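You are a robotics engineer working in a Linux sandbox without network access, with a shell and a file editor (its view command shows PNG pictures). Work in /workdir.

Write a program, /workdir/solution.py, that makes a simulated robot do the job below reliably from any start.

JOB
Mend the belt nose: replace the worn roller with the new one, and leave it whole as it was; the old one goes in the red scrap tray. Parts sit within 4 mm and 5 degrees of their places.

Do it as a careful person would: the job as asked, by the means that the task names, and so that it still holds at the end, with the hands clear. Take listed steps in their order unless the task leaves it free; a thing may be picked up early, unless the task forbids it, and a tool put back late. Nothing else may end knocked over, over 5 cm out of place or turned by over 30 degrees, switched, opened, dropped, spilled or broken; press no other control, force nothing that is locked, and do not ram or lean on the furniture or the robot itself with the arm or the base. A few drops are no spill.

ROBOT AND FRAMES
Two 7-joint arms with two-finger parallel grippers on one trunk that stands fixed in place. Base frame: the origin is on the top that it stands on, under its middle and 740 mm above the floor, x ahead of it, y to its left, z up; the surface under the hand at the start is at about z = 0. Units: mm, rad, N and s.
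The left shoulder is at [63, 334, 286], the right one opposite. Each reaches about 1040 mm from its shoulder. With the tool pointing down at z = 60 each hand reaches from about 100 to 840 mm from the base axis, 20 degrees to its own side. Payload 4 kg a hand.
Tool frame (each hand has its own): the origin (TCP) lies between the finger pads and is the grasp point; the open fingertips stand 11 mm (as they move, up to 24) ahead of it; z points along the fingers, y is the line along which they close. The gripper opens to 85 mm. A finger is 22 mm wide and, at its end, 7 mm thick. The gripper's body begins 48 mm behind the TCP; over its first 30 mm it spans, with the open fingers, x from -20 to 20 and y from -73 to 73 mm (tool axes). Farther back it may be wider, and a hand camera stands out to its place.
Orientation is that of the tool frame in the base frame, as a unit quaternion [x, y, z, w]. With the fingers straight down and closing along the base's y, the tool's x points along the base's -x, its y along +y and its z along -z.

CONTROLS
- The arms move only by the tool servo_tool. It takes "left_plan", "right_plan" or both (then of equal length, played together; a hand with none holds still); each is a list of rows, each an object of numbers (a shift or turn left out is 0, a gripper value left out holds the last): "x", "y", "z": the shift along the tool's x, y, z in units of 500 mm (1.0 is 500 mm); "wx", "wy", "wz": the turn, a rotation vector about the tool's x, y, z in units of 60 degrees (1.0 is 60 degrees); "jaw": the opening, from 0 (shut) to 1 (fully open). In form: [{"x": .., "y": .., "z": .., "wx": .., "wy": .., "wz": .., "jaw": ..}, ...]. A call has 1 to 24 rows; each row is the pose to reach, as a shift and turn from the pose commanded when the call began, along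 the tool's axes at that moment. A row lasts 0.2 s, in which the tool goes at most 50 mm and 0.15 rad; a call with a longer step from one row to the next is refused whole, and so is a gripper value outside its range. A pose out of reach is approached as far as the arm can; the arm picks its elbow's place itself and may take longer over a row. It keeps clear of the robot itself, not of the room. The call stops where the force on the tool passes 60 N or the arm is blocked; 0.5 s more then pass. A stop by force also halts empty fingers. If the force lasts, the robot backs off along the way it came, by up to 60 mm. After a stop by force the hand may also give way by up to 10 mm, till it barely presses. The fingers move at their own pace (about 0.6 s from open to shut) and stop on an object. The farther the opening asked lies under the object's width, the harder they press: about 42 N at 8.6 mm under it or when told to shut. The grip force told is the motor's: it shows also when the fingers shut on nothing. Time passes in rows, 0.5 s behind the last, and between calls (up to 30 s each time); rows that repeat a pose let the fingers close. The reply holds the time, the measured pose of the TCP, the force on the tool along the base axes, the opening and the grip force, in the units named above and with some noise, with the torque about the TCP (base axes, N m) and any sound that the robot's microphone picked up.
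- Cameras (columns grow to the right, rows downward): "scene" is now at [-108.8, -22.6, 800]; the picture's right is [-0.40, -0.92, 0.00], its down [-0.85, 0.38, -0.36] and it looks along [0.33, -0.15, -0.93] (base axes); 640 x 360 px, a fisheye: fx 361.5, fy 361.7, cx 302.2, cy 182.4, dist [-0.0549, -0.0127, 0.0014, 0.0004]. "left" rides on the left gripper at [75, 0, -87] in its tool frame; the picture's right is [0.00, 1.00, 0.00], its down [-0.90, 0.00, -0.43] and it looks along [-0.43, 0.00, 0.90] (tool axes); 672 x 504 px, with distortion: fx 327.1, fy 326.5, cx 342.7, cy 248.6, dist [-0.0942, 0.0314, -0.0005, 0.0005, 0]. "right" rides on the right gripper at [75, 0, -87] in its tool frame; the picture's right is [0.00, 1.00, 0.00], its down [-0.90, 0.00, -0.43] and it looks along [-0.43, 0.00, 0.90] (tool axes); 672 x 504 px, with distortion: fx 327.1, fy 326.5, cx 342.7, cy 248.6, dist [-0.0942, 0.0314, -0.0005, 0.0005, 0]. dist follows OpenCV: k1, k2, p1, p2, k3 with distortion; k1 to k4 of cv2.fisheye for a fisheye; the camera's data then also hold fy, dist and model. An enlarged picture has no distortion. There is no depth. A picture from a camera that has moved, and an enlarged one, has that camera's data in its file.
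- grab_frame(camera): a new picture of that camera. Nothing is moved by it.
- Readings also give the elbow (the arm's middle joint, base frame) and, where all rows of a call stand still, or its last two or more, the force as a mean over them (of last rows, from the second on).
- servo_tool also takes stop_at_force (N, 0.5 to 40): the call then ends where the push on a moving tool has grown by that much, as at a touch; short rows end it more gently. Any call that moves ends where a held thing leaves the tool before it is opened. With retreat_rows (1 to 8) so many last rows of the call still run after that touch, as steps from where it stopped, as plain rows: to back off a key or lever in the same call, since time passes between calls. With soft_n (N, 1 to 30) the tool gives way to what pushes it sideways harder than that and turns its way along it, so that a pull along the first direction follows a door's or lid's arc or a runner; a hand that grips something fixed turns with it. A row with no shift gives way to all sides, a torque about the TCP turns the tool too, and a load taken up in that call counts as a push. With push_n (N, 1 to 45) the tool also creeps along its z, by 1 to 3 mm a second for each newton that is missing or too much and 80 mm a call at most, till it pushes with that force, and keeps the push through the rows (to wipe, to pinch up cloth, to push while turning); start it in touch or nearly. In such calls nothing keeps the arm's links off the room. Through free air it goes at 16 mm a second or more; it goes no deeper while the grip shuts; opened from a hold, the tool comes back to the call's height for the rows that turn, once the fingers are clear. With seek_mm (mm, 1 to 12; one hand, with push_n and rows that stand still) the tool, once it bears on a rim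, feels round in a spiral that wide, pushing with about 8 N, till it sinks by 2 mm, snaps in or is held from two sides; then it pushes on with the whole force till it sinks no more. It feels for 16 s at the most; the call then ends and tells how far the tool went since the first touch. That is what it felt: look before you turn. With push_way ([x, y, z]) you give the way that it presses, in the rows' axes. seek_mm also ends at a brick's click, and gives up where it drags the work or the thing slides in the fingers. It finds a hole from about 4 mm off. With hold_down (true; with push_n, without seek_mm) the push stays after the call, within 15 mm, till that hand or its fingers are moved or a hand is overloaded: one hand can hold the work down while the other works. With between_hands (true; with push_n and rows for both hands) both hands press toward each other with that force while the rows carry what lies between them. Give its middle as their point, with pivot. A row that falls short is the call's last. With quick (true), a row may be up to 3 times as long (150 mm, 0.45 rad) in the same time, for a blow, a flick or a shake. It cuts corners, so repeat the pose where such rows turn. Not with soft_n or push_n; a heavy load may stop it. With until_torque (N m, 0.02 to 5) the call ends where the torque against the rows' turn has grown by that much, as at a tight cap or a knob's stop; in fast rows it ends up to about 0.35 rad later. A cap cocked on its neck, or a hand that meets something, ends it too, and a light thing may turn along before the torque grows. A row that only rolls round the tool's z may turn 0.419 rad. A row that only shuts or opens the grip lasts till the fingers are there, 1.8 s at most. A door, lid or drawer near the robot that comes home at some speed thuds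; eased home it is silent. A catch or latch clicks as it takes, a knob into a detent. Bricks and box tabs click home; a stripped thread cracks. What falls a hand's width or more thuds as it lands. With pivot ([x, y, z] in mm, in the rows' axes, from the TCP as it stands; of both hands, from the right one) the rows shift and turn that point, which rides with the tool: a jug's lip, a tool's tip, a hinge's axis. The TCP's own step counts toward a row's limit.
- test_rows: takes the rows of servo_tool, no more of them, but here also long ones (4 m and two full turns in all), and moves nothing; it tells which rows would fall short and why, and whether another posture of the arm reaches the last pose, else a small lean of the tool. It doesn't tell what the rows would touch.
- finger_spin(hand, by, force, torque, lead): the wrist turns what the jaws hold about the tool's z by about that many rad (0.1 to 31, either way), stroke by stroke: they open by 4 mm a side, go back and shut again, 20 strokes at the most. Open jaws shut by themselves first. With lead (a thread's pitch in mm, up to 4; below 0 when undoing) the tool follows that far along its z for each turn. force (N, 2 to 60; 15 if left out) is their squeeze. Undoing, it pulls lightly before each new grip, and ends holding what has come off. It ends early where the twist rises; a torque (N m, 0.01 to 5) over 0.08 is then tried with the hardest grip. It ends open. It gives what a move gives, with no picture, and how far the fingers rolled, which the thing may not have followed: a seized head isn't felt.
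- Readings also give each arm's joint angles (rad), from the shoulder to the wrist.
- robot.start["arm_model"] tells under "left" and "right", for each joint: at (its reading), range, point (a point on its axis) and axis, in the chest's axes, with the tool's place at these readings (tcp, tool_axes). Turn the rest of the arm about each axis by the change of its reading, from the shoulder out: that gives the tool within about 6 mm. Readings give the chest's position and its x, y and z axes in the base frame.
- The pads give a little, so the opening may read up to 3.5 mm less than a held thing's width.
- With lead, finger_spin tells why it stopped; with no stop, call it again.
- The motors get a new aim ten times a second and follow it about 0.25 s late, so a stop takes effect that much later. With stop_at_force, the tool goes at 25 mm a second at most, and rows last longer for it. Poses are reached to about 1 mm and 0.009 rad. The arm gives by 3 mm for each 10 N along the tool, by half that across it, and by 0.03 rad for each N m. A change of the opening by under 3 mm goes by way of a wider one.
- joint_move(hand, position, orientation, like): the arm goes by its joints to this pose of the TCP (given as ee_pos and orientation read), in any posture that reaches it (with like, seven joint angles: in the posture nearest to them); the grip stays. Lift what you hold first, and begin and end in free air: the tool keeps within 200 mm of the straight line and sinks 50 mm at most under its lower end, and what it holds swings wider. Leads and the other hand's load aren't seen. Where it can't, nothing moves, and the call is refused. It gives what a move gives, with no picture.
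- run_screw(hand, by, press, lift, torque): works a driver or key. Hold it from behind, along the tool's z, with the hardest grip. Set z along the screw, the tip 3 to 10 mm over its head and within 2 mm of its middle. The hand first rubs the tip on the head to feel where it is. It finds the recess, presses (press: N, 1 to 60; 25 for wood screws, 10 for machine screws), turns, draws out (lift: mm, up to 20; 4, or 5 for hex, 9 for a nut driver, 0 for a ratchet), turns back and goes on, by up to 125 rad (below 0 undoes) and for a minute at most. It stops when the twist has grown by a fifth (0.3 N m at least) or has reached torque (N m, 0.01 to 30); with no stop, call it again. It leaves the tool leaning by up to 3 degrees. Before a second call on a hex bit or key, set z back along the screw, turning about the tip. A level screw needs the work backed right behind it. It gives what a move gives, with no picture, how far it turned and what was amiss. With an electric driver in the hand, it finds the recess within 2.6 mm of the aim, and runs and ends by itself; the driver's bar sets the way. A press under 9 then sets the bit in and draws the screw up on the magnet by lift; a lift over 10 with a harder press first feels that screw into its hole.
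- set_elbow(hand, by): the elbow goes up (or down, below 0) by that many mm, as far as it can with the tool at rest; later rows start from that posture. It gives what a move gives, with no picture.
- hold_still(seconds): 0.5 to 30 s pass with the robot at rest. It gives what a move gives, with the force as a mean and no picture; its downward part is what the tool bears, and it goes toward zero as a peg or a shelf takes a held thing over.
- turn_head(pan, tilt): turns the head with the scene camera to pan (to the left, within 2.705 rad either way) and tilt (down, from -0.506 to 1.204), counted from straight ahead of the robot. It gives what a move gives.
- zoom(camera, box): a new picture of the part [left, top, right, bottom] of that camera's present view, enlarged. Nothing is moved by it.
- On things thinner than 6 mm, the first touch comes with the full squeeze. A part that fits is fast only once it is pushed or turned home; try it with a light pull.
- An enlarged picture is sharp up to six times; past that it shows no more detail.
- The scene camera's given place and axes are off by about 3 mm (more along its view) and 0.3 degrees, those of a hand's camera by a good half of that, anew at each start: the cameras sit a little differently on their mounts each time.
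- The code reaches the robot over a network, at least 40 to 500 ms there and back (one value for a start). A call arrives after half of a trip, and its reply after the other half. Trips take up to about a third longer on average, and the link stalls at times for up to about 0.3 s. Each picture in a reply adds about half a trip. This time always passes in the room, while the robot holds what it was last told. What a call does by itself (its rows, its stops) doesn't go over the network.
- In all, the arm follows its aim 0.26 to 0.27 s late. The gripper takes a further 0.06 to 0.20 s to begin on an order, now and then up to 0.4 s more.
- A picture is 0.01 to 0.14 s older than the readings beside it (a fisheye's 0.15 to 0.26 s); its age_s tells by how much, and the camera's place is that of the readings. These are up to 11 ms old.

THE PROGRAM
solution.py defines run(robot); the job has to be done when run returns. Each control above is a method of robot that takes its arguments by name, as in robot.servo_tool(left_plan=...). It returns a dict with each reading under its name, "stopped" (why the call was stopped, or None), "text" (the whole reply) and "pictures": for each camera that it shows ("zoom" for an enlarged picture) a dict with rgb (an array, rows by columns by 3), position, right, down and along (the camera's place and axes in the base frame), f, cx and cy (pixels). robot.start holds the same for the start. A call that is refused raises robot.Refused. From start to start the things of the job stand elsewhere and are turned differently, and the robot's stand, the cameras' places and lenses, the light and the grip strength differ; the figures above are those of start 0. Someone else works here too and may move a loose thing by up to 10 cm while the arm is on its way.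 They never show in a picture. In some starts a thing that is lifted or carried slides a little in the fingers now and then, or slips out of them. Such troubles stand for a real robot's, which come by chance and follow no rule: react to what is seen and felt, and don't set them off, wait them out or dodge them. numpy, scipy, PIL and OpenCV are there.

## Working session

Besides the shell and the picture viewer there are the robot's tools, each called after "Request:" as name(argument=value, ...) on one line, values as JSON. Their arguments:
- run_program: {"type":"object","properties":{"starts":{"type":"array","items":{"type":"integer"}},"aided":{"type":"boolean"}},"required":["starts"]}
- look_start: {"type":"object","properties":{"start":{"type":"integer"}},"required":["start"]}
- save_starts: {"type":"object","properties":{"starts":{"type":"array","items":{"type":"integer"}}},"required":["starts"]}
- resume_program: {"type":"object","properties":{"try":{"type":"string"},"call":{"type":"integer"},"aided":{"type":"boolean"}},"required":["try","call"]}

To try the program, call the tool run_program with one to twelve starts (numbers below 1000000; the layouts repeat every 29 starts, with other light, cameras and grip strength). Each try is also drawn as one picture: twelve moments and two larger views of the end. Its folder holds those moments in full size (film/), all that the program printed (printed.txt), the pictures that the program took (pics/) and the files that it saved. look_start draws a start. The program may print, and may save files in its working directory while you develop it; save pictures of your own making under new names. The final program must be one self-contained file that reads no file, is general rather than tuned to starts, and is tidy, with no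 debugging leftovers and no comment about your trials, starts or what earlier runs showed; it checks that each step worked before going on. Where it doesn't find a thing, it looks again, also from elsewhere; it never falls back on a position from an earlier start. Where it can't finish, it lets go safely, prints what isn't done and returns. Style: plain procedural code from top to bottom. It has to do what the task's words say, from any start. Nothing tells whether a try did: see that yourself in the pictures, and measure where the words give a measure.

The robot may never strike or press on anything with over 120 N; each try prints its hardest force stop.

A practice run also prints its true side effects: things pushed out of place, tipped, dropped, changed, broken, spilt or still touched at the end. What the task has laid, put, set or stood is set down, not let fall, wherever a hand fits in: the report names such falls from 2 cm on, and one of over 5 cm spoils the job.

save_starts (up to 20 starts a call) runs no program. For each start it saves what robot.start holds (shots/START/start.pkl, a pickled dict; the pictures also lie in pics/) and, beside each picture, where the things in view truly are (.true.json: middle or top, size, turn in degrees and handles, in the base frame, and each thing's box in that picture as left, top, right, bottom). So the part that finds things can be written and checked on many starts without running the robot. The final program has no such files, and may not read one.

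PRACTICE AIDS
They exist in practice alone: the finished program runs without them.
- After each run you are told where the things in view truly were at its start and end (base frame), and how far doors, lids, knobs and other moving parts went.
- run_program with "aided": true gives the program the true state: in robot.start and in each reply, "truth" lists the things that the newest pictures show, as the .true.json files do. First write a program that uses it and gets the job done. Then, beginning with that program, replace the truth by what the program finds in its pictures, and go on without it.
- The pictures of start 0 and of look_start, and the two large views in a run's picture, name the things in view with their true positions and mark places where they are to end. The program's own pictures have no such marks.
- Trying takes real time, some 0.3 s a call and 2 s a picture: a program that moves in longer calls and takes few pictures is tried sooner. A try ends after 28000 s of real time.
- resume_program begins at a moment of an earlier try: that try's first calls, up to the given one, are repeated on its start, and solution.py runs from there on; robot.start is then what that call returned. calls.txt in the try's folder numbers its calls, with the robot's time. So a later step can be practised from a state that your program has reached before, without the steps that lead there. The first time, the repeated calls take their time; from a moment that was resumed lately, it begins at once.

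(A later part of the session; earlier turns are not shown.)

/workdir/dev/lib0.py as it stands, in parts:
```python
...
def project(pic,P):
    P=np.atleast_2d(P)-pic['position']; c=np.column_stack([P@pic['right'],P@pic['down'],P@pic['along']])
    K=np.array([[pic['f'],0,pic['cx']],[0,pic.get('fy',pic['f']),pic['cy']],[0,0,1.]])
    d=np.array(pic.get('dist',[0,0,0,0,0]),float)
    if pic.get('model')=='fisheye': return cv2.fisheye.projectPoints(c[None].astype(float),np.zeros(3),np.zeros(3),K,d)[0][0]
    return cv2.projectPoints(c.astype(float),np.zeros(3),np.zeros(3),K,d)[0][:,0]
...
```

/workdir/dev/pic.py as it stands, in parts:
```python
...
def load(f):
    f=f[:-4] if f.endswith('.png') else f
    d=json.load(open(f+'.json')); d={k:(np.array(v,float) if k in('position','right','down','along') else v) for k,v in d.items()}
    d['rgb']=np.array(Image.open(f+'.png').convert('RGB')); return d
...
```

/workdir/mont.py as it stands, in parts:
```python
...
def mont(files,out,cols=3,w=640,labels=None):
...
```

```bash
cd /workdir && cat dev/c_move.py dev/t_job.py dev/pic.py mont.py show.sh; sed -n 1,200p dev/lib0.py
```

```text
# ---------------------------------------------------------------- moving

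def note(reply):
    job.reading = reply
    job.sounds += [line for line in reply["text"].splitlines() if line.startswith("heard")]
    return reply


def heard(sound):
    return any(sound in line for line in job.sounds)


def tool():
    pose = shift(*job.reading[job.hand + "_ee_pos"])
    pose[:3, :3] = Rotation.from_quat(job.reading[job.hand + "_orientation"]).as_matrix()
    return pose


def opening():
    return job.reading[job.hand + "_gripper_width"]


def play(way, jaw=None, rest=2, **options):
    """Run through the poses and come to rest. Returns why the robot stopped early, or None."""
    origin, way = tool(), list(way) + [way[-1]] * rest
    for first in range(0, len(way), 24):
        rows = []
        for pose in way[first:first + 24]:
            local = np.linalg.inv(origin) @ pose
            spin = Rotation.from_matrix(local[:3, :3]).as_rotvec()
            values = np.append(local[:3, 3] / 500, spin / np.radians(60)).tolist()
            rows.append(dict(zip(("x", "y", "z", "wx", "wy", "wz"), values)))
            if jaw is not None:
                rows[-1]["jaw"] = jaw / 85
        stopped = note(job.robot.servo_tool(**{job.hand + "_plan": rows}, **options))["stopped"]
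        log(way[first:first + 24][-1], options)
        if stopped:
            note(job.robot.hold_still(seconds=0.5))
            return stopped
        origin = pose
    return None


def move(goal, step=20.0, **options):
    return play(straight(tool(), goal, step, step / 200), **options)


def feel_to(goal, force, step=4.0, **options):
    """Creep to a pose. True if something was touched on the way."""
    return move(goal, step, stop_at_force=force, **options) is not None


def settle(goal):
    """Take out what error is left at a pose."""
    for _ in range(3):
        distance, angle = gap(tool(), goal)
        if distance < 0.7 and angle < 0.005:
            break
        move(goal)


def set_jaw(width):
    note(job.robot.servo_tool(**{job.hand + "_plan": [{"jaw": width / 85}]}))
    log(tool(), {"jaw": width})


def travel(goal, jaw=None, load=None, without=()):
    """Go to a pose by a clear way. Returns why the robot stopped early, or None."""
    balls = hand_balls(opening() if jaw is None else max(jaw, opening()))
    if load is not None:
        return play(route(goal, np.vstack([balls, load]), without, 22, 0.08))
    return play(route(goal, balls, without), jaw)


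def clip_grip(lean):
    """The tool's pose in a clip's frame."""
    height = TAB[2] + 2.5 + fingertip(2 * TAB[1]) * np.cos(lean) + 11 * abs(np.sin(lean))
    return shift((height - 26) * np.tan(lean), 0, height) @ FINGERS_DOWN @ turn(y=-lean)


def roller_grip(lean, depth, roll):
    return FINGERS_DOWN @ turn(x=roll) @ turn(y=-lean) @ shift(z=-depth)


HALF_TURN = turn(z=np.pi)
LEANS = np.radians(np.arange(-36, 37, 3))


def plan_clip(name, pick, place):
    options = [(flip @ clip_grip(lean), lean) for flip in (np.eye(4), HALF_TURN) for lean in LEANS]
    cost = np.array([(lean / 0.6) ** 2 for _, lean in options])
    for pose in (pick, place):
        cost += strain([pose @ grip for grip, _ in options], hand_balls(CLIP_OPENING), (name,))
        cost += (posture(np.array([pose @ grip for grip, _ in options]))[3][2] / 3) ** 2
    k = np.argmin(cost)
    dbg('clip plan', np.degrees(options[k][1]), k // len(LEANS), cost[k].round(2))
    return options[k][0]


def plan_roller(name, pick, place, release):
    depths, rolls = (3, 6, 9, 12), np.radians(np.arange(-24, 25, 4))
    grips = np.array([[[flip @ roller_grip(lean, depth, roll) for flip in (np.eye(4), HALF_TURN) for roll in rolls]
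                       for depth in depths] for lean in LEANS])
    def costs(pose, widths):
        poses = (pose @ grips).reshape(-1, 4, 4)
        cost = np.maximum(*(strain(poses, hand_balls(w), (name,)) for w in widths)).reshape(grips.shape[:3])
        return cost + (np.tile(rolls, 2) / 0.5) ** 2, posture(poses)[3][2].reshape(grips.shape[:3])
    (a, roll_a), (b, roll_b) = costs(pick, (ROLLER_OPENING, 36)), costs(place, (release, 36))
    total = (a[..., None] + b[..., None, :] + ((roll_a[..., None] - roll_b[..., None, :]) / 2.5) ** 2
             + ((LEANS / 0.6) ** 2)[:, None, None, None] + (np.array(depths) / 12.0)[None, :, None, None] ** 2)
    i, j, k, m = np.unravel_index(np.argmin(total), total.shape)
    dbg('roller plan lean', np.degrees(LEANS[i]).round(), 'depth', depths[j], 'pick', k // len(rolls), np.degrees(rolls[k % len(rolls)]).round(), a[i, j, k].round(2), 'place', m // len(rolls), np.degrees(rolls[m % len(rolls)]).round(), b[i, j, m].round(2), total.min().round(2))
    return grips[i, j, k], grips[i, j, m]


def parking(name, grip):
    post = job.clips[name]
    spots = [job.nose @ shift(x, y) for x in np.arange(-260, 261, 20) for y in np.arange(-200, 201, 20)]
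    spots = [placed(*s[:2, 3], 0, yaw_of(post)) for s in spots]
    xyz = np.array([s[:3, 3] for s in spots])
    cost = strain([s @ grip for s in spots], hand_balls(CLIP_OPENING), (name,)) + np.linalg.norm(xyz[:, :2] - post[:2, 3], axis=1) / 100
    room = np.min([distance_to(s, xyz + 10 * UP) for s in solids((name,))], axis=0)
    cost += (np.maximum(0, 55 - room) / 10) ** 2
    cost += 100 * (np.linalg.norm(xyz[:, :2], axis=1) > np.linalg.norm(job.nose[:2, 3]) + 140) + 100 * (np.abs(xyz[:, 1]) - xyz[:, 0] > 120)
    k = np.argmin(cost)
    dbg('park', xyz[k], cost[k].round(2), room[k].round())
    return spots[k]


def true_clip(name):
    old = job.clips[name]
    t = truth('keeper clip', old[:3, 3] + 17 * UP)
    yaw = yaw_of(old) + wrap(np.radians(t['yaw'] + 90) - yaw_of(old), np.pi)
    return placed(*t['centre'][:2], t['centre'][2] - 17, yaw)


def true_roller(name):
    t = truth(name)
    return placed(*t['centre'], np.radians(t['yaw']))


def take(goal, width, name):
    travel(goal @ shift(z=-45), width)
    feel_to(goal, 10, 8)
    settle(goal)
    set_jaw(0)


def run(robot):
    job.__dict__.clear()
    job.robot, job.reading, job.sounds = robot, robot.start, []
    note(robot.turn_head(pan=0.0, tilt=1.2))
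    tr = robot.grab_frame(camera='scene')['truth']
    get = lambda n: [t for t in tr if t['name'] == n]
    P = lambda t, z=None, d=0: placed(*t['centre'][:2], t['centre'][2] if z is None else z, np.radians(t['yaw'] + d))
    job.nose = P(get('worn roller')[0], 0)
    job.tray = P(get('scrap tray')[0], 0, 90)
    job.leaflet = P(get('leaflet')[0], 0)
    job.rollers = {n: P(get(n)[0]) for n in ('worn roller', 'new roller')}
    choose_arm()
    job.cradle = job.rollers['new roller'] @ shift(z=-30) if job.rollers['new roller'][2, 3] > 25 else None
    if np.dot(job.nose[:2, 0], job.nose[:2, 3] - job.shoulder[:2]) < 0:
        job.nose = job.nose @ HALF_TURN
    job.posts = {n: job.nose @ placed(x, 0, CLIP_Z, np.pi / 2) for n, x in (('far clip', POST_X), ('near clip', -POST_X))}
    job.clips = dict(job.posts)
    for name in job.posts:
        post = job.posts[name]
        grip = plan_clip(name, post, post)
        spot = parking(name, grip)
        take(post @ grip, CLIP_OPENING, name)
        move(shift(z=16) @ tool(), 5)
        del job.clips[name]
        truth('keeper clip', tool()[:3, 3])
        travel(shift(z=10) @ spot @ grip, load=clip_balls(np.linalg.inv(grip)))
        truth('keeper clip', tool()[:3, 3])
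        feel_to(shift(z=-8) @ spot @ grip, 3, 3)
        set_jaw(CLIP_OPENING)
        move(tool() @ shift(z=-35))
        job.clips[name] = spot
    name = 'worn roller'
    bed = job.tray @ shift(z=TRAY_FLOOR + RADIUS)
    grip, lay = plan_roller(name, job.rollers[name], bed, 48)
    take(job.rollers.pop(name) @ grip, ROLLER_OPENING, name)
    move(shift(z=45) @ tool(), 8)
    truth(name)
    travel(shift(z=40) @ bed @ lay, load=roller_balls(np.linalg.inv(grip)))
    truth(name); truth('scrap tray')
    feel_to(shift(z=-6) @ bed @ lay, 4)
    set_jaw(48)
    move(tool() @ shift(z=-50))
    job.rollers[name] = bed
    name = 'new roller'
    seat = job.nose @ shift(z=AXLE_Z)
    for i in range(3):
        grip, lay = plan_roller(name, job.rollers[name], seat, 50)
        travel(job.rollers[name] @ grip @ shift(z=-60), ROLLER_OPENING)
        now = true_roller(name)
        moved = np.linalg.norm(now[:3, 3] - job.rollers[name][:3, 3]) > 3
        job.rollers[name] = now if moved else job.rollers[name]
        if not moved: break
    take(job.rollers.pop(name) @ grip, ROLLER_OPENING, name)
    move(shift(z=18) @ tool(), 6)
    truth(name)
    travel(shift(z=48) @ seat @ lay, load=roller_balls(np.linalg.inv(grip)))
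    settle(shift(z=42) @ seat @ lay)
    truth(name)
    slide = 0
    job.sounds = []
    feel_to(job.nose @ shift(slide, 0, AXLE_Z - 3) @ lay, 10, 3)
    dbg('seated at', (np.linalg.inv(job.nose) @ tool() @ np.linalg.inv(lay))[:3, 3])
    truth(name)
    set_jaw(50)
    move(tool() @ shift(z=-55))
    job.rollers[name] = seat
    truth(name)
    for name in reversed(job.posts):
        post = job.posts[name]
        for i in range(3):
            grip = plan_clip(name, job.clips[name], post)
            travel(job.clips[name] @ grip @ shift(z=-45), CLIP_OPENING)
            now = true_clip(name)
            moved = np.linalg.norm(now[:3, 3] - job.clips[name][:3, 3]) > 3
            job.clips[name] = now
            if not moved: break
        take(job.clips.pop(name) @ grip, CLIP_OPENING, name)
        move(shift(z=10) @ tool(), 5)
        travel(shift(z=16) @ post @ grip, load=clip_balls(np.linalg.inv(grip)))
        settle(shift(z=12) @ post @ grip)
        truth('keeper clip', tool()[:3, 3])
        feel_to(shift(z=-6) @ post @ grip, 14, 2)
        dbg('clip at', (np.linalg.inv(post) @ tool() @ np.linalg.inv(grip))[:3, 3])
        set_jaw(CLIP_OPENING)
        move(tool() @ shift(z=-45))
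        job.clips[name] = post
        truth('keeper clip', tool()[:3, 3])
    move(shift(z=100) @ tool())
import json,sys,numpy as np,cv2
from PIL import Image
def load(f):
    f=f[:-4] if f.endswith('.png') else f
    d=json.load(open(f+'.json')); d={k:(np.array(v,float) if k in('position','right','down','along') else v) for k,v in d.items()}
    d['rgb']=np.array(Image.open(f+'.png').convert('RGB')); return d
def ray(pic,uv):
    uv=np.array(uv,float).reshape(-1,1,2)
    K=np.array([[pic['f'],0,pic['cx']],[0,pic.get('fy',pic['f']),pic['cy']],[0,0,1.]]); d=np.array(pic.get('dist',[0]*5),float)
    n=(cv2.fisheye.undistortPoints(uv,K,d) if pic.get('model')=='fisheye' else cv2.undistortPoints(uv,K,d))[:,0]
    return n[:,:1]*pic['right']+n[:,1:]*pic['down']+pic['along']
def onz(pic,uv,z):
    r=ray(pic,uv); return pic['position']+r*((z-pic['position'][2])/r[:,2])[:,None]
def tri(obs):
    A=np.zeros((3,3));b=np.zeros(3)
    for pic,uv in obs:
        r=ray(pic,uv)[0]; r/=np.linalg.norm(r); M=np.eye(3)-np.outer(r,r); A+=M; b+=M@pic['position']
    return np.linalg.solve(A,b)
def nose(P,c=(187.3,-307.6)):
    P=np.atleast_2d(P)-[c[0],c[1],0]; s=.5**.5
    return np.column_stack([s*(P[:,0]-P[:,1]),s*(P[:,0]+P[:,1]),P[:,2]])
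import sys
from PIL import Image, ImageDraw
def mont(files,out,cols=3,w=640,labels=None):
    ims=[Image.open(f).convert('RGB') if isinstance(f,str) else f for f in files]
    ims=[i.resize((w,int(i.height*w/i.width)),Image.LANCZOS) for i in ims]
    h=max(i.height for i in ims)
    rows=(len(ims)+cols-1)//cols
    M=Image.new('RGB',(w*cols,h*rows))
    for k,i in enumerate(ims):
        d=ImageDraw.Draw(i); d.text((3,3),labels[k] if labels else (files[k] if isinstance(files[k],str) else str(k)),fill=(0,255,0))
        M.paste(i,((k%cols)*w,(k//cols)*h))
    M.save(out)
if __name__=='__main__':
    mont(sys.argv[4:],sys.argv[1],int(sys.argv[2]),int(sys.argv[3]))
#!/bin/bash
# compact log view: show.sh RUN from to
sed -e 's/stopped in row \([0-9]*\) (.* hand): the force on the tool changed.*/TOUCH\1/' -e "s/'stop_at_force'/sf/" -e 's/ q \[[^]]*\]//' -e 's/, / /g' runs/$1*/printed.txt | sed -n "${2:-1},${3:-9999}p" | cut -c1-${4:-190}
import numpy as np, cv2
from scipy.spatial.transform import Rotation as Rot
np.set_printoptions(precision=1,suppress=True,linewidth=160)
S={}
UP=np.array([0,0,1.])
def unit(v):
    v=np.asarray(v,float); return v/np.linalg.norm(v)
def note(r):
    S['last']=r; return r
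def begin(robot):
    S['robot']=robot; note(robot.start)
    for h in ('left','right'): sync(h)
def meas(h):
    r=S['last']; return np.array(r[h+'_ee_pos'],float), Rot.from_quat(r[h+'_orientation']).as_matrix()
def sync(h): S[h]=meas(h)
def frame(xdeg,lean=(0,0)):
    "tool down, tool x toward xdeg; lean: horizontal direction*angle(deg) in which the wrist is displaced"
    a=np.radians(xdeg); x=np.array([np.cos(a),np.sin(a),0]); z=-UP; R=np.column_stack([x,np.cross(z,x),z])
    l=np.radians([lean[0],lean[1],0]); return Rot.from_rotvec(np.cross(UP,l)).as_matrix()@R
def rows_to(h,poses,step=40,turn=0.13):
    p0,R0=S[h]; out=[]; p,R=p0,R0
    for q,Q in poses:
        q=np.array(q,float); w=Rot.from_matrix(R.T@Q).as_rotvec()
        n=max(1,int(np.ceil(max(np.linalg.norm(q-p)/step,np.linalg.norm(w)/turn))))
        for i in range(1,n+1): out.append((p+(q-p)*i/n,R@Rot.from_rotvec(w*i/n).as_matrix()))
        p,R=q,Q
    return out
def rel(h,poses,jaw=None):
    p0,R0=S[h]; rows=[]
    for p,R in poses:
        d=R0.T@(p-p0)/500; w=Rot.from_matrix(R0.T@R).as_rotvec()/(np.pi/3)
        r=dict(x=d[0],y=d[1],z=d[2],wx=w[0],wy=w[1],wz=w[2]); r={k:float(v) for k,v in r.items()}
        if jaw is not None: r['jaw']=float(jaw)
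        rows.append(r)
    return rows
def go(h,*poses,jaw=None,step=40,turn=0.13,hold=0,**kw):
    path=rows_to(h,poses,step,turn); path+=[path[-1]]*hold
    for i in range(0,len(path),24):
        part=path[i:i+24]
        r=note(S['robot'].servo_tool(**{h+'_plan':rel(h,part,jaw)},**kw))
        S[h]=part[-1]
        p,R=meas(h)
        err=np.linalg.norm(p-part[-1][0])
        if r["stopped"] or kw:
            print('   stop:',r['stopped'],'err',round(err,1)); sync(h)
            if r['stopped']: break
    rep(h); return r
def rep(h):
    r=S['last']; print(f"t={r['time']} {h}",r[h+'_ee_pos'],'F',r[h+'_force'],'T',r[h+'_wrist_torque'],'w',r[h+'_gripper_width'],r[h+'_grip_force'],'q',np.round(r[h+'_joint angles'],2).tolist(), 'snd' , [l for l in r['text'].split('\n') if 'sound' in l.lower() or 'heard' in l.lower()])
def grip(h,mm):
    r=note(S['robot'].servo_tool(**{h+'_plan':[{'jaw':mm/85}]})); rep(h); return r
def project(pic,P):
    P=np.atleast_2d(P)-pic['position']; c=np.column_stack([P@pic['right'],P@pic['down'],P@pic['along']])
    K=np.array([[pic['f'],0,pic['cx']],[0,pic.get('fy',pic['f']),pic['cy']],[0,0,1.]])
    d=np.array(pic.get('dist',[0,0,0,0,0]),float)
    if pic.get('model')=='fisheye': return cv2.fisheye.projectPoints(c[None].astype(float),np.zeros(3),np.zeros(3),K,d)[0][0]
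    return cv2.projectPoints(c.astype(float),np.zeros(3),np.zeros(3),K,d)[0][:,0]
def zoom_at(cam,pic,P,half):
    u,v=project(pic,P)[0]; H,W=pic['rgb'].shape[:2]
    return S['robot'].zoom(camera=cam,box=[int(max(0,u-half)),int(max(0,v-half)),int(min(W,u+half)),int(min(H,v+half))])['pictures']['zoom']
def snap(cam): return S['robot'].grab_frame(camera=cam)['pictures'][cam]
```

```bash
cd /workdir && ls runs/009_start29 runs/009_start29/pics && cat runs/009_start29/truth.json | head -c 3000; echo; cat runs/009_start29/pics/*scene.json; python3 mont.py /tmp/m1.png 3 640 runs/009_start*/pics/*_scene.png; nproc; python3 -c "import cv2,scipy,numpy;print(cv2.__version__,scipy.__version__,numpy.__version__)"
```

```text
runs/009_start29:
calls.txt
film
film.png
pics
printed.txt
solution.py
truth.json

runs/009_start29/pics:
000_left.json
000_left.png
000_right.json
000_right.png
000_scene.json
000_scene.png
002_scene.json
002_scene.png
[{"name": "new roller", "centre": [50.0, -178.0, 18.0], "size": [268.0, 36.0, 36.0], "yaw": -124.0, "tilt": 0, "foot_top_z": [0.0, 36.0]}, {"name": "keeper clip", "centre": [94.0, -214.0, 71.0], "size": [21.0, 49.0, 34.0], "yaw": -45.0, "tilt": 0, "foot_top_z": [54.0, 88.0]}, {"name": "keeper clip", "centre": [281.0, -401.0, 71.0], "size": [21.0, 49.0, 34.0], "yaw": -45.0, "tilt": 0, "foot_top_z": [54.0, 88.0]}, {"name": "worn roller", "centre": [187.0, -308.0, 40.0], "size": [268.0, 36.0, 36.0], "yaw": -45.0, "tilt": 0, "foot_top_z": [22.0, 58.0]}, {"name": "red scrap tray", "top": [392.0, -491.0, 4.0], "size": [90.0, 320.0], "yaw": -45.0}, {"name": "scrap tray", "centre": [392.0, -491.0, 15.0], "size": [100.0, 330.0, 30.0], "yaw": -45.0, "tilt": 0, "foot_top_z": [0.0, 30.0]}, {"name": "leaflet", "centre": [318.0, -26.0, 133.0], "size": [420.0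, 193.0, 265.0], "yaw": -34.0, "tilt": 0, "foot_top_z": [0.0, 265.0]}]
{"position": [-106.3, -15.4, 800.0], "right": [-0.2762, -0.9611, 0.0], "down": [-0.8958, 0.2574, -0.3624], "along": [0.3483, -0.1001, -0.932], "f": 361.5, "cx": 302.2, "cy": 182.4, "fy": 361.7, "dist": [-0.0549, -0.0127, 0.0014, 0.0004], "model": "fisheye", "age_s": 0.211}{"position": [-104.1, 0.1, 800.0], "right": [0.0009, -1.0, 0.0], "down": [-0.932, -0.0009, -0.3624], "along": [0.3624, 0.0003, -0.932], "f": 361.5, "cx": 302.2, "cy": 182.4, "fy": 361.7, "dist": [-0.0549, -0.0127, 0.0014, 0.0004], "model": "fisheye", "age_s": 0.221}2
4.12.0 1.16.1 2.3.5
```

View /tmp/m1.png

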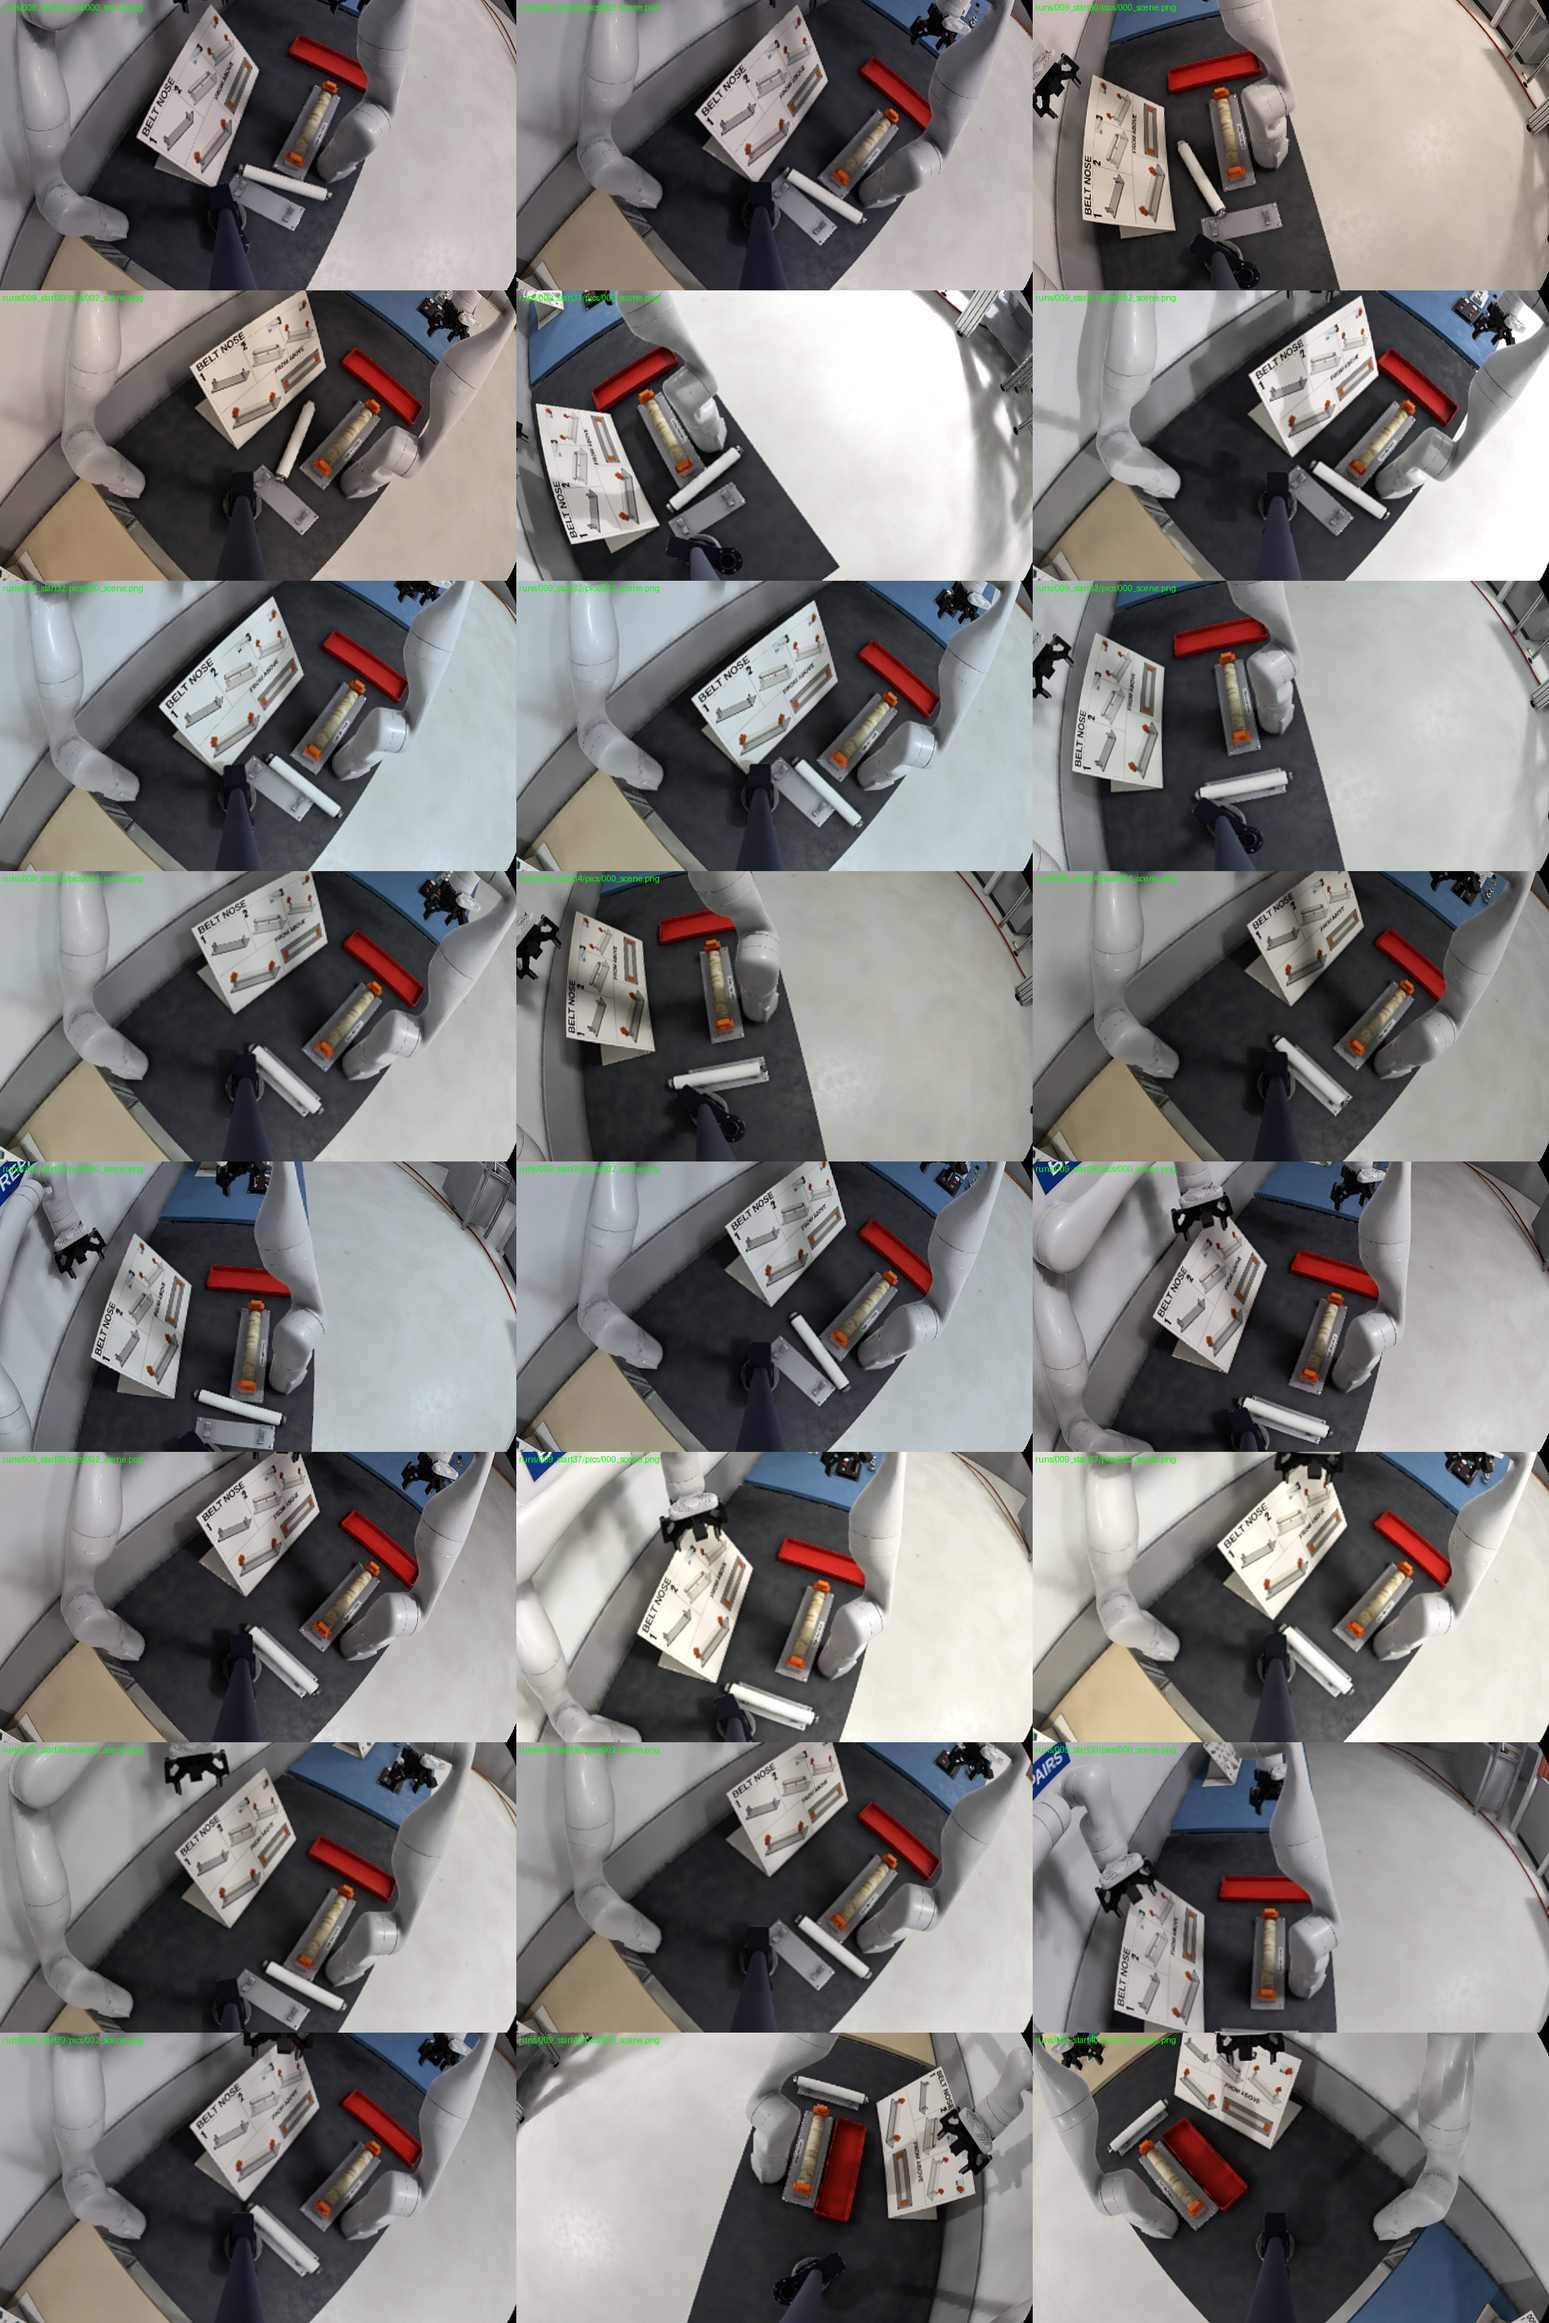

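```bash
cd /workdir && ls runs/008_start0/pics/*.png | tr '\n' ' '; python3 mont.py /tmp/m1.png 4 400 $(ls runs/008_start0/pics/*_right.png)
```

```text
runs/008_start0/pics/000_left.png runs/008_start0/pics/000_right.png runs/008_start0/pics/000_scene.png runs/008_start0/pics/002_scene.png runs/008_start0/pics/013_right.png runs/008_start0/pics/015_right.png runs/008_start0/pics/030_right.png runs/008_start0/pics/033_right.png runs/008_start0/pics/049_right.png runs/008_start0/pics/053_right.png runs/008_start0/pics/054_right.png runs/008_start0/pics/063_right.png runs/008_start0/pics/073_right.png runs/008_start0/pics/078_right.png runs/008_start0/pics/082_right.png runs/008_start0/pics/085_right.png runs/008_start0/pics/088_right.png runs/008_start0/pics/102_right.png runs/008_start0/pics/108_right.png runs/008_start0/pics/110_right.png runs/008_start0/pics/124_right.png runs/008_start0/pics/130_right.png 
```

View /tmp/m1.png

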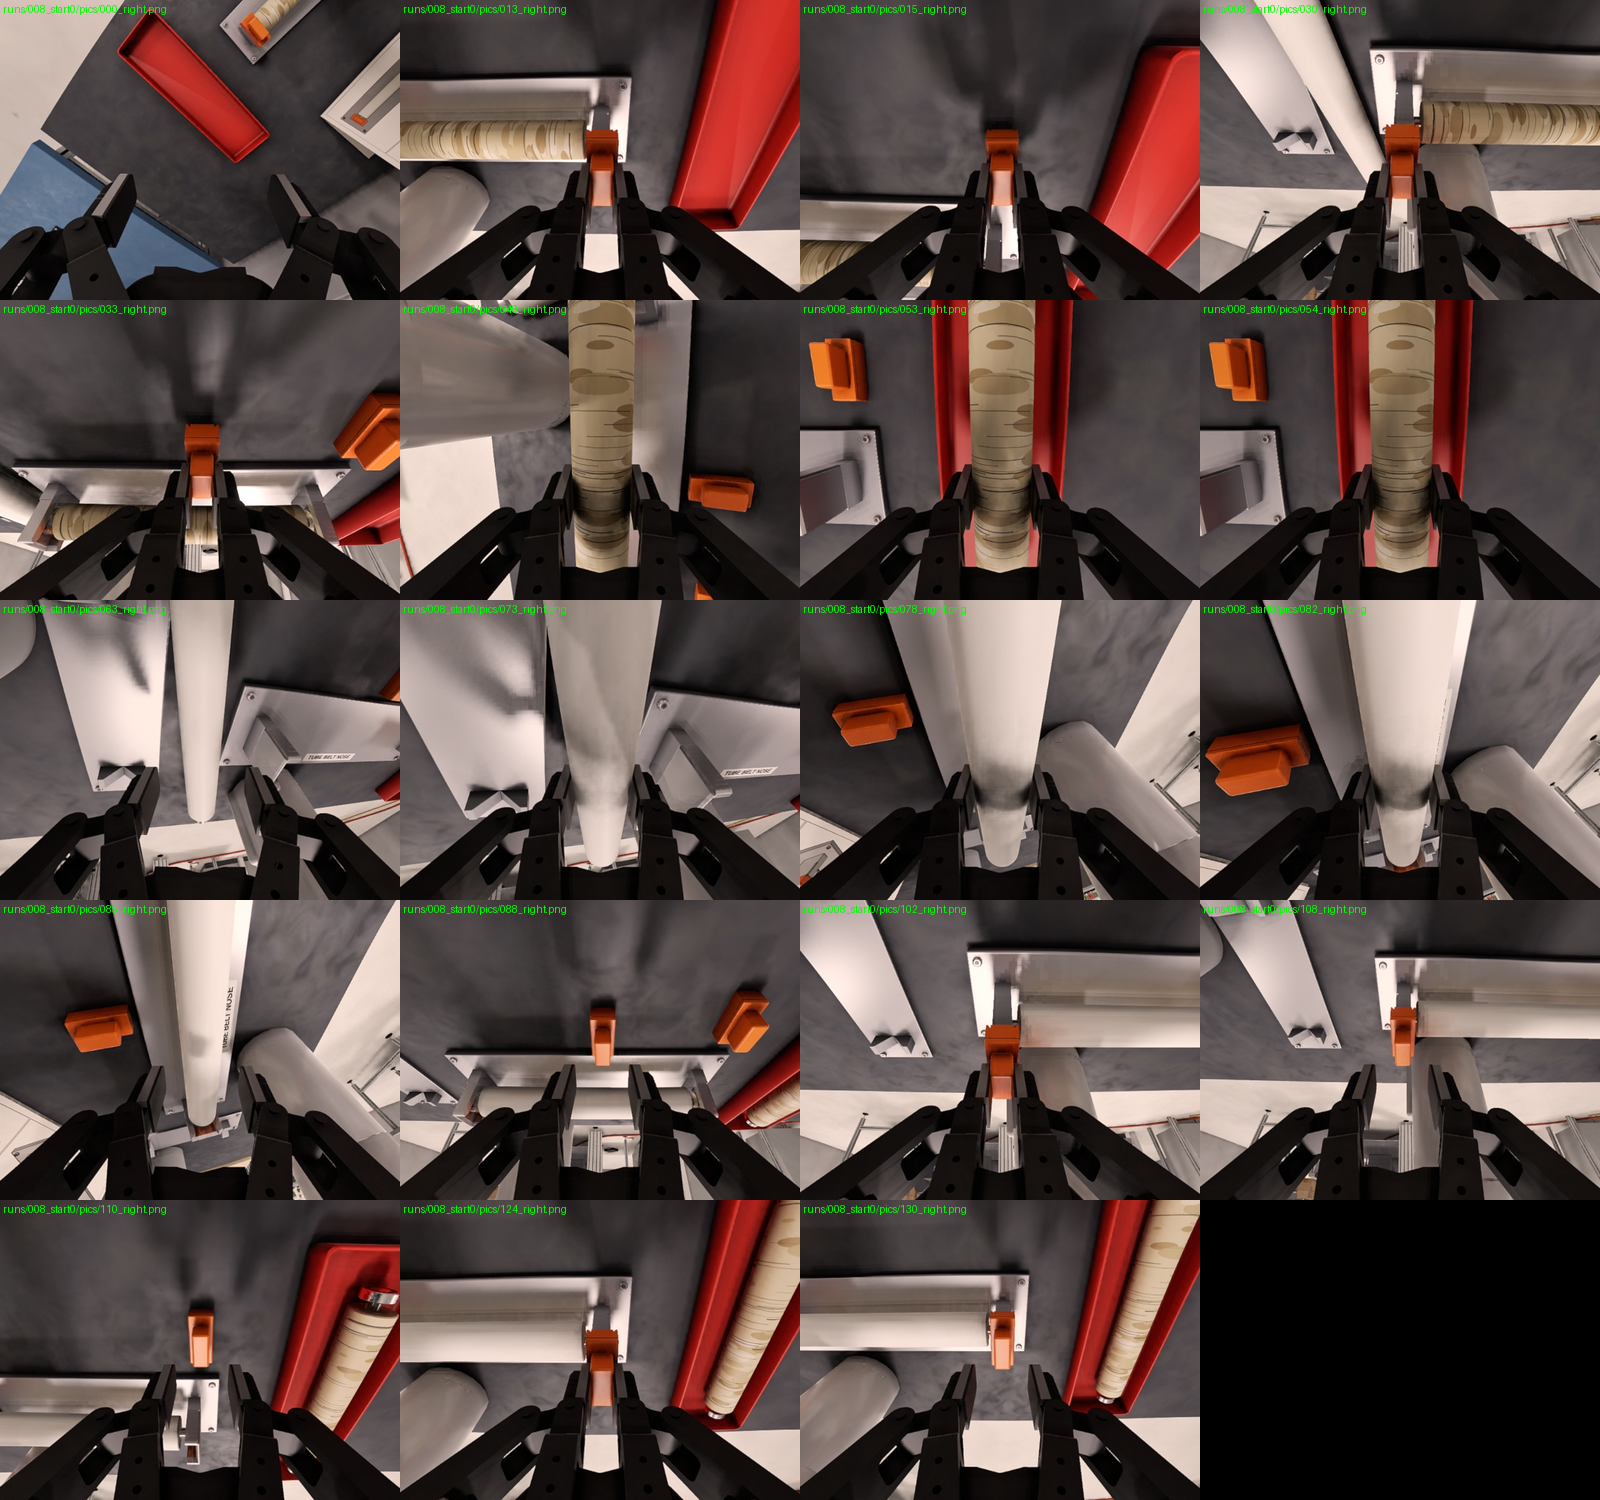

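```bash
cd /workdir && cat > /tmp/top.py <<'E'
import sys,glob; sys.path.insert(0,'/workdir'); sys.path.insert(0,'/workdir/dev')
from pic import *; from lib0 import project; from mont import mont
ims=[]
for f in [f'runs/009_start{s}/pics/002_scene.png' for s in (29,30,31,32,34,37,38,40)]:
    p=load(f)
    X,Y=np.meshgrid(np.arange(700,-250,-2.),np.arange(700,-700,-2.),indexing='ij')
    uv=project(p,np.stack([X,Y,0*X+15],-1).reshape(-1,3)).reshape(*X.shape,2).astype(np.float32)
    ims.append(Image.fromarray(cv2.remap(p['rgb'],uv,None,cv2.INTER_CUBIC)))
mont(ims,'/tmp/m1.png',2,700)
E
python3 /tmp/top.py; ls runs/00[3-6]*/pics/*.png | tr '\n' ' '
```

```text
runs/003_start4/pics/000_left.png runs/003_start4/pics/000_right.png runs/003_start4/pics/000_scene.png runs/003_start4/pics/005_left.png runs/003_start4/pics/006_zoom.png runs/003_start4/pics/008_left.png runs/003_start4/pics/009_zoom.png runs/003_start4/pics/013_left.png runs/003_start4/pics/014_zoom.png runs/003_start4/pics/017_left.png runs/003_start4/pics/018_zoom.png runs/003_start4/pics/019_scene.png runs/004_start4/pics/000_left.png runs/004_start4/pics/000_right.png runs/004_start4/pics/000_scene.png runs/004_start4/pics/004_right.png runs/004_start4/pics/005_zoom.png runs/004_start4/pics/007_right.png runs/004_start4/pics/010_right.png runs/004_start4/pics/011_zoom.png runs/004_start4/pics/027_right.png runs/004_start4/pics/028_zoom.png runs/004_start4/pics/034_right.png runs/004_start4/pics/036_right.png runs/004_start4/pics/037_zoom.png runs/004_start4/pics/040_right.png runs/004_start4/pics/041_zoom.png runs/004_start4/pics/043_right.png runs/004_start4/pics/044_zoom.png runs/005_start4/pics/000_left.png runs/005_start4/pics/000_right.png runs/005_start4/pics/000_scene.png runs/005_start4/pics/014_right.png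 runs/005_start4/pics/015_scene.png runs/005_start4/pics/016_zoom.png runs/005_start4/pics/019_right.png runs/005_start4/pics/028_right.png runs/005_start4/pics/033_right.png runs/005_start4/pics/042_right.png runs/005_start4/pics/048_right.png runs/005_start4/pics/051_right.png runs/005_start4/pics/052_zoom.png runs/005_start4/pics/054_right.png runs/005_start4/pics/055_zoom.png runs/005_start4/pics/058_right.png runs/005_start4/pics/059_zoom.png runs/005_start4/pics/060_left.png runs/006_start12/pics/000_left.png runs/006_start12/pics/000_right.png runs/006_start12/pics/000_scene.png runs/006_start12/pics/005_scene.png runs/006_start12/pics/006_zoom.png runs/006_start12/pics/008_scene.png runs/006_start12/pics/009_zoom.png runs/006_start12/pics/013_right.png runs/006_start12/pics/016_right.png 
```

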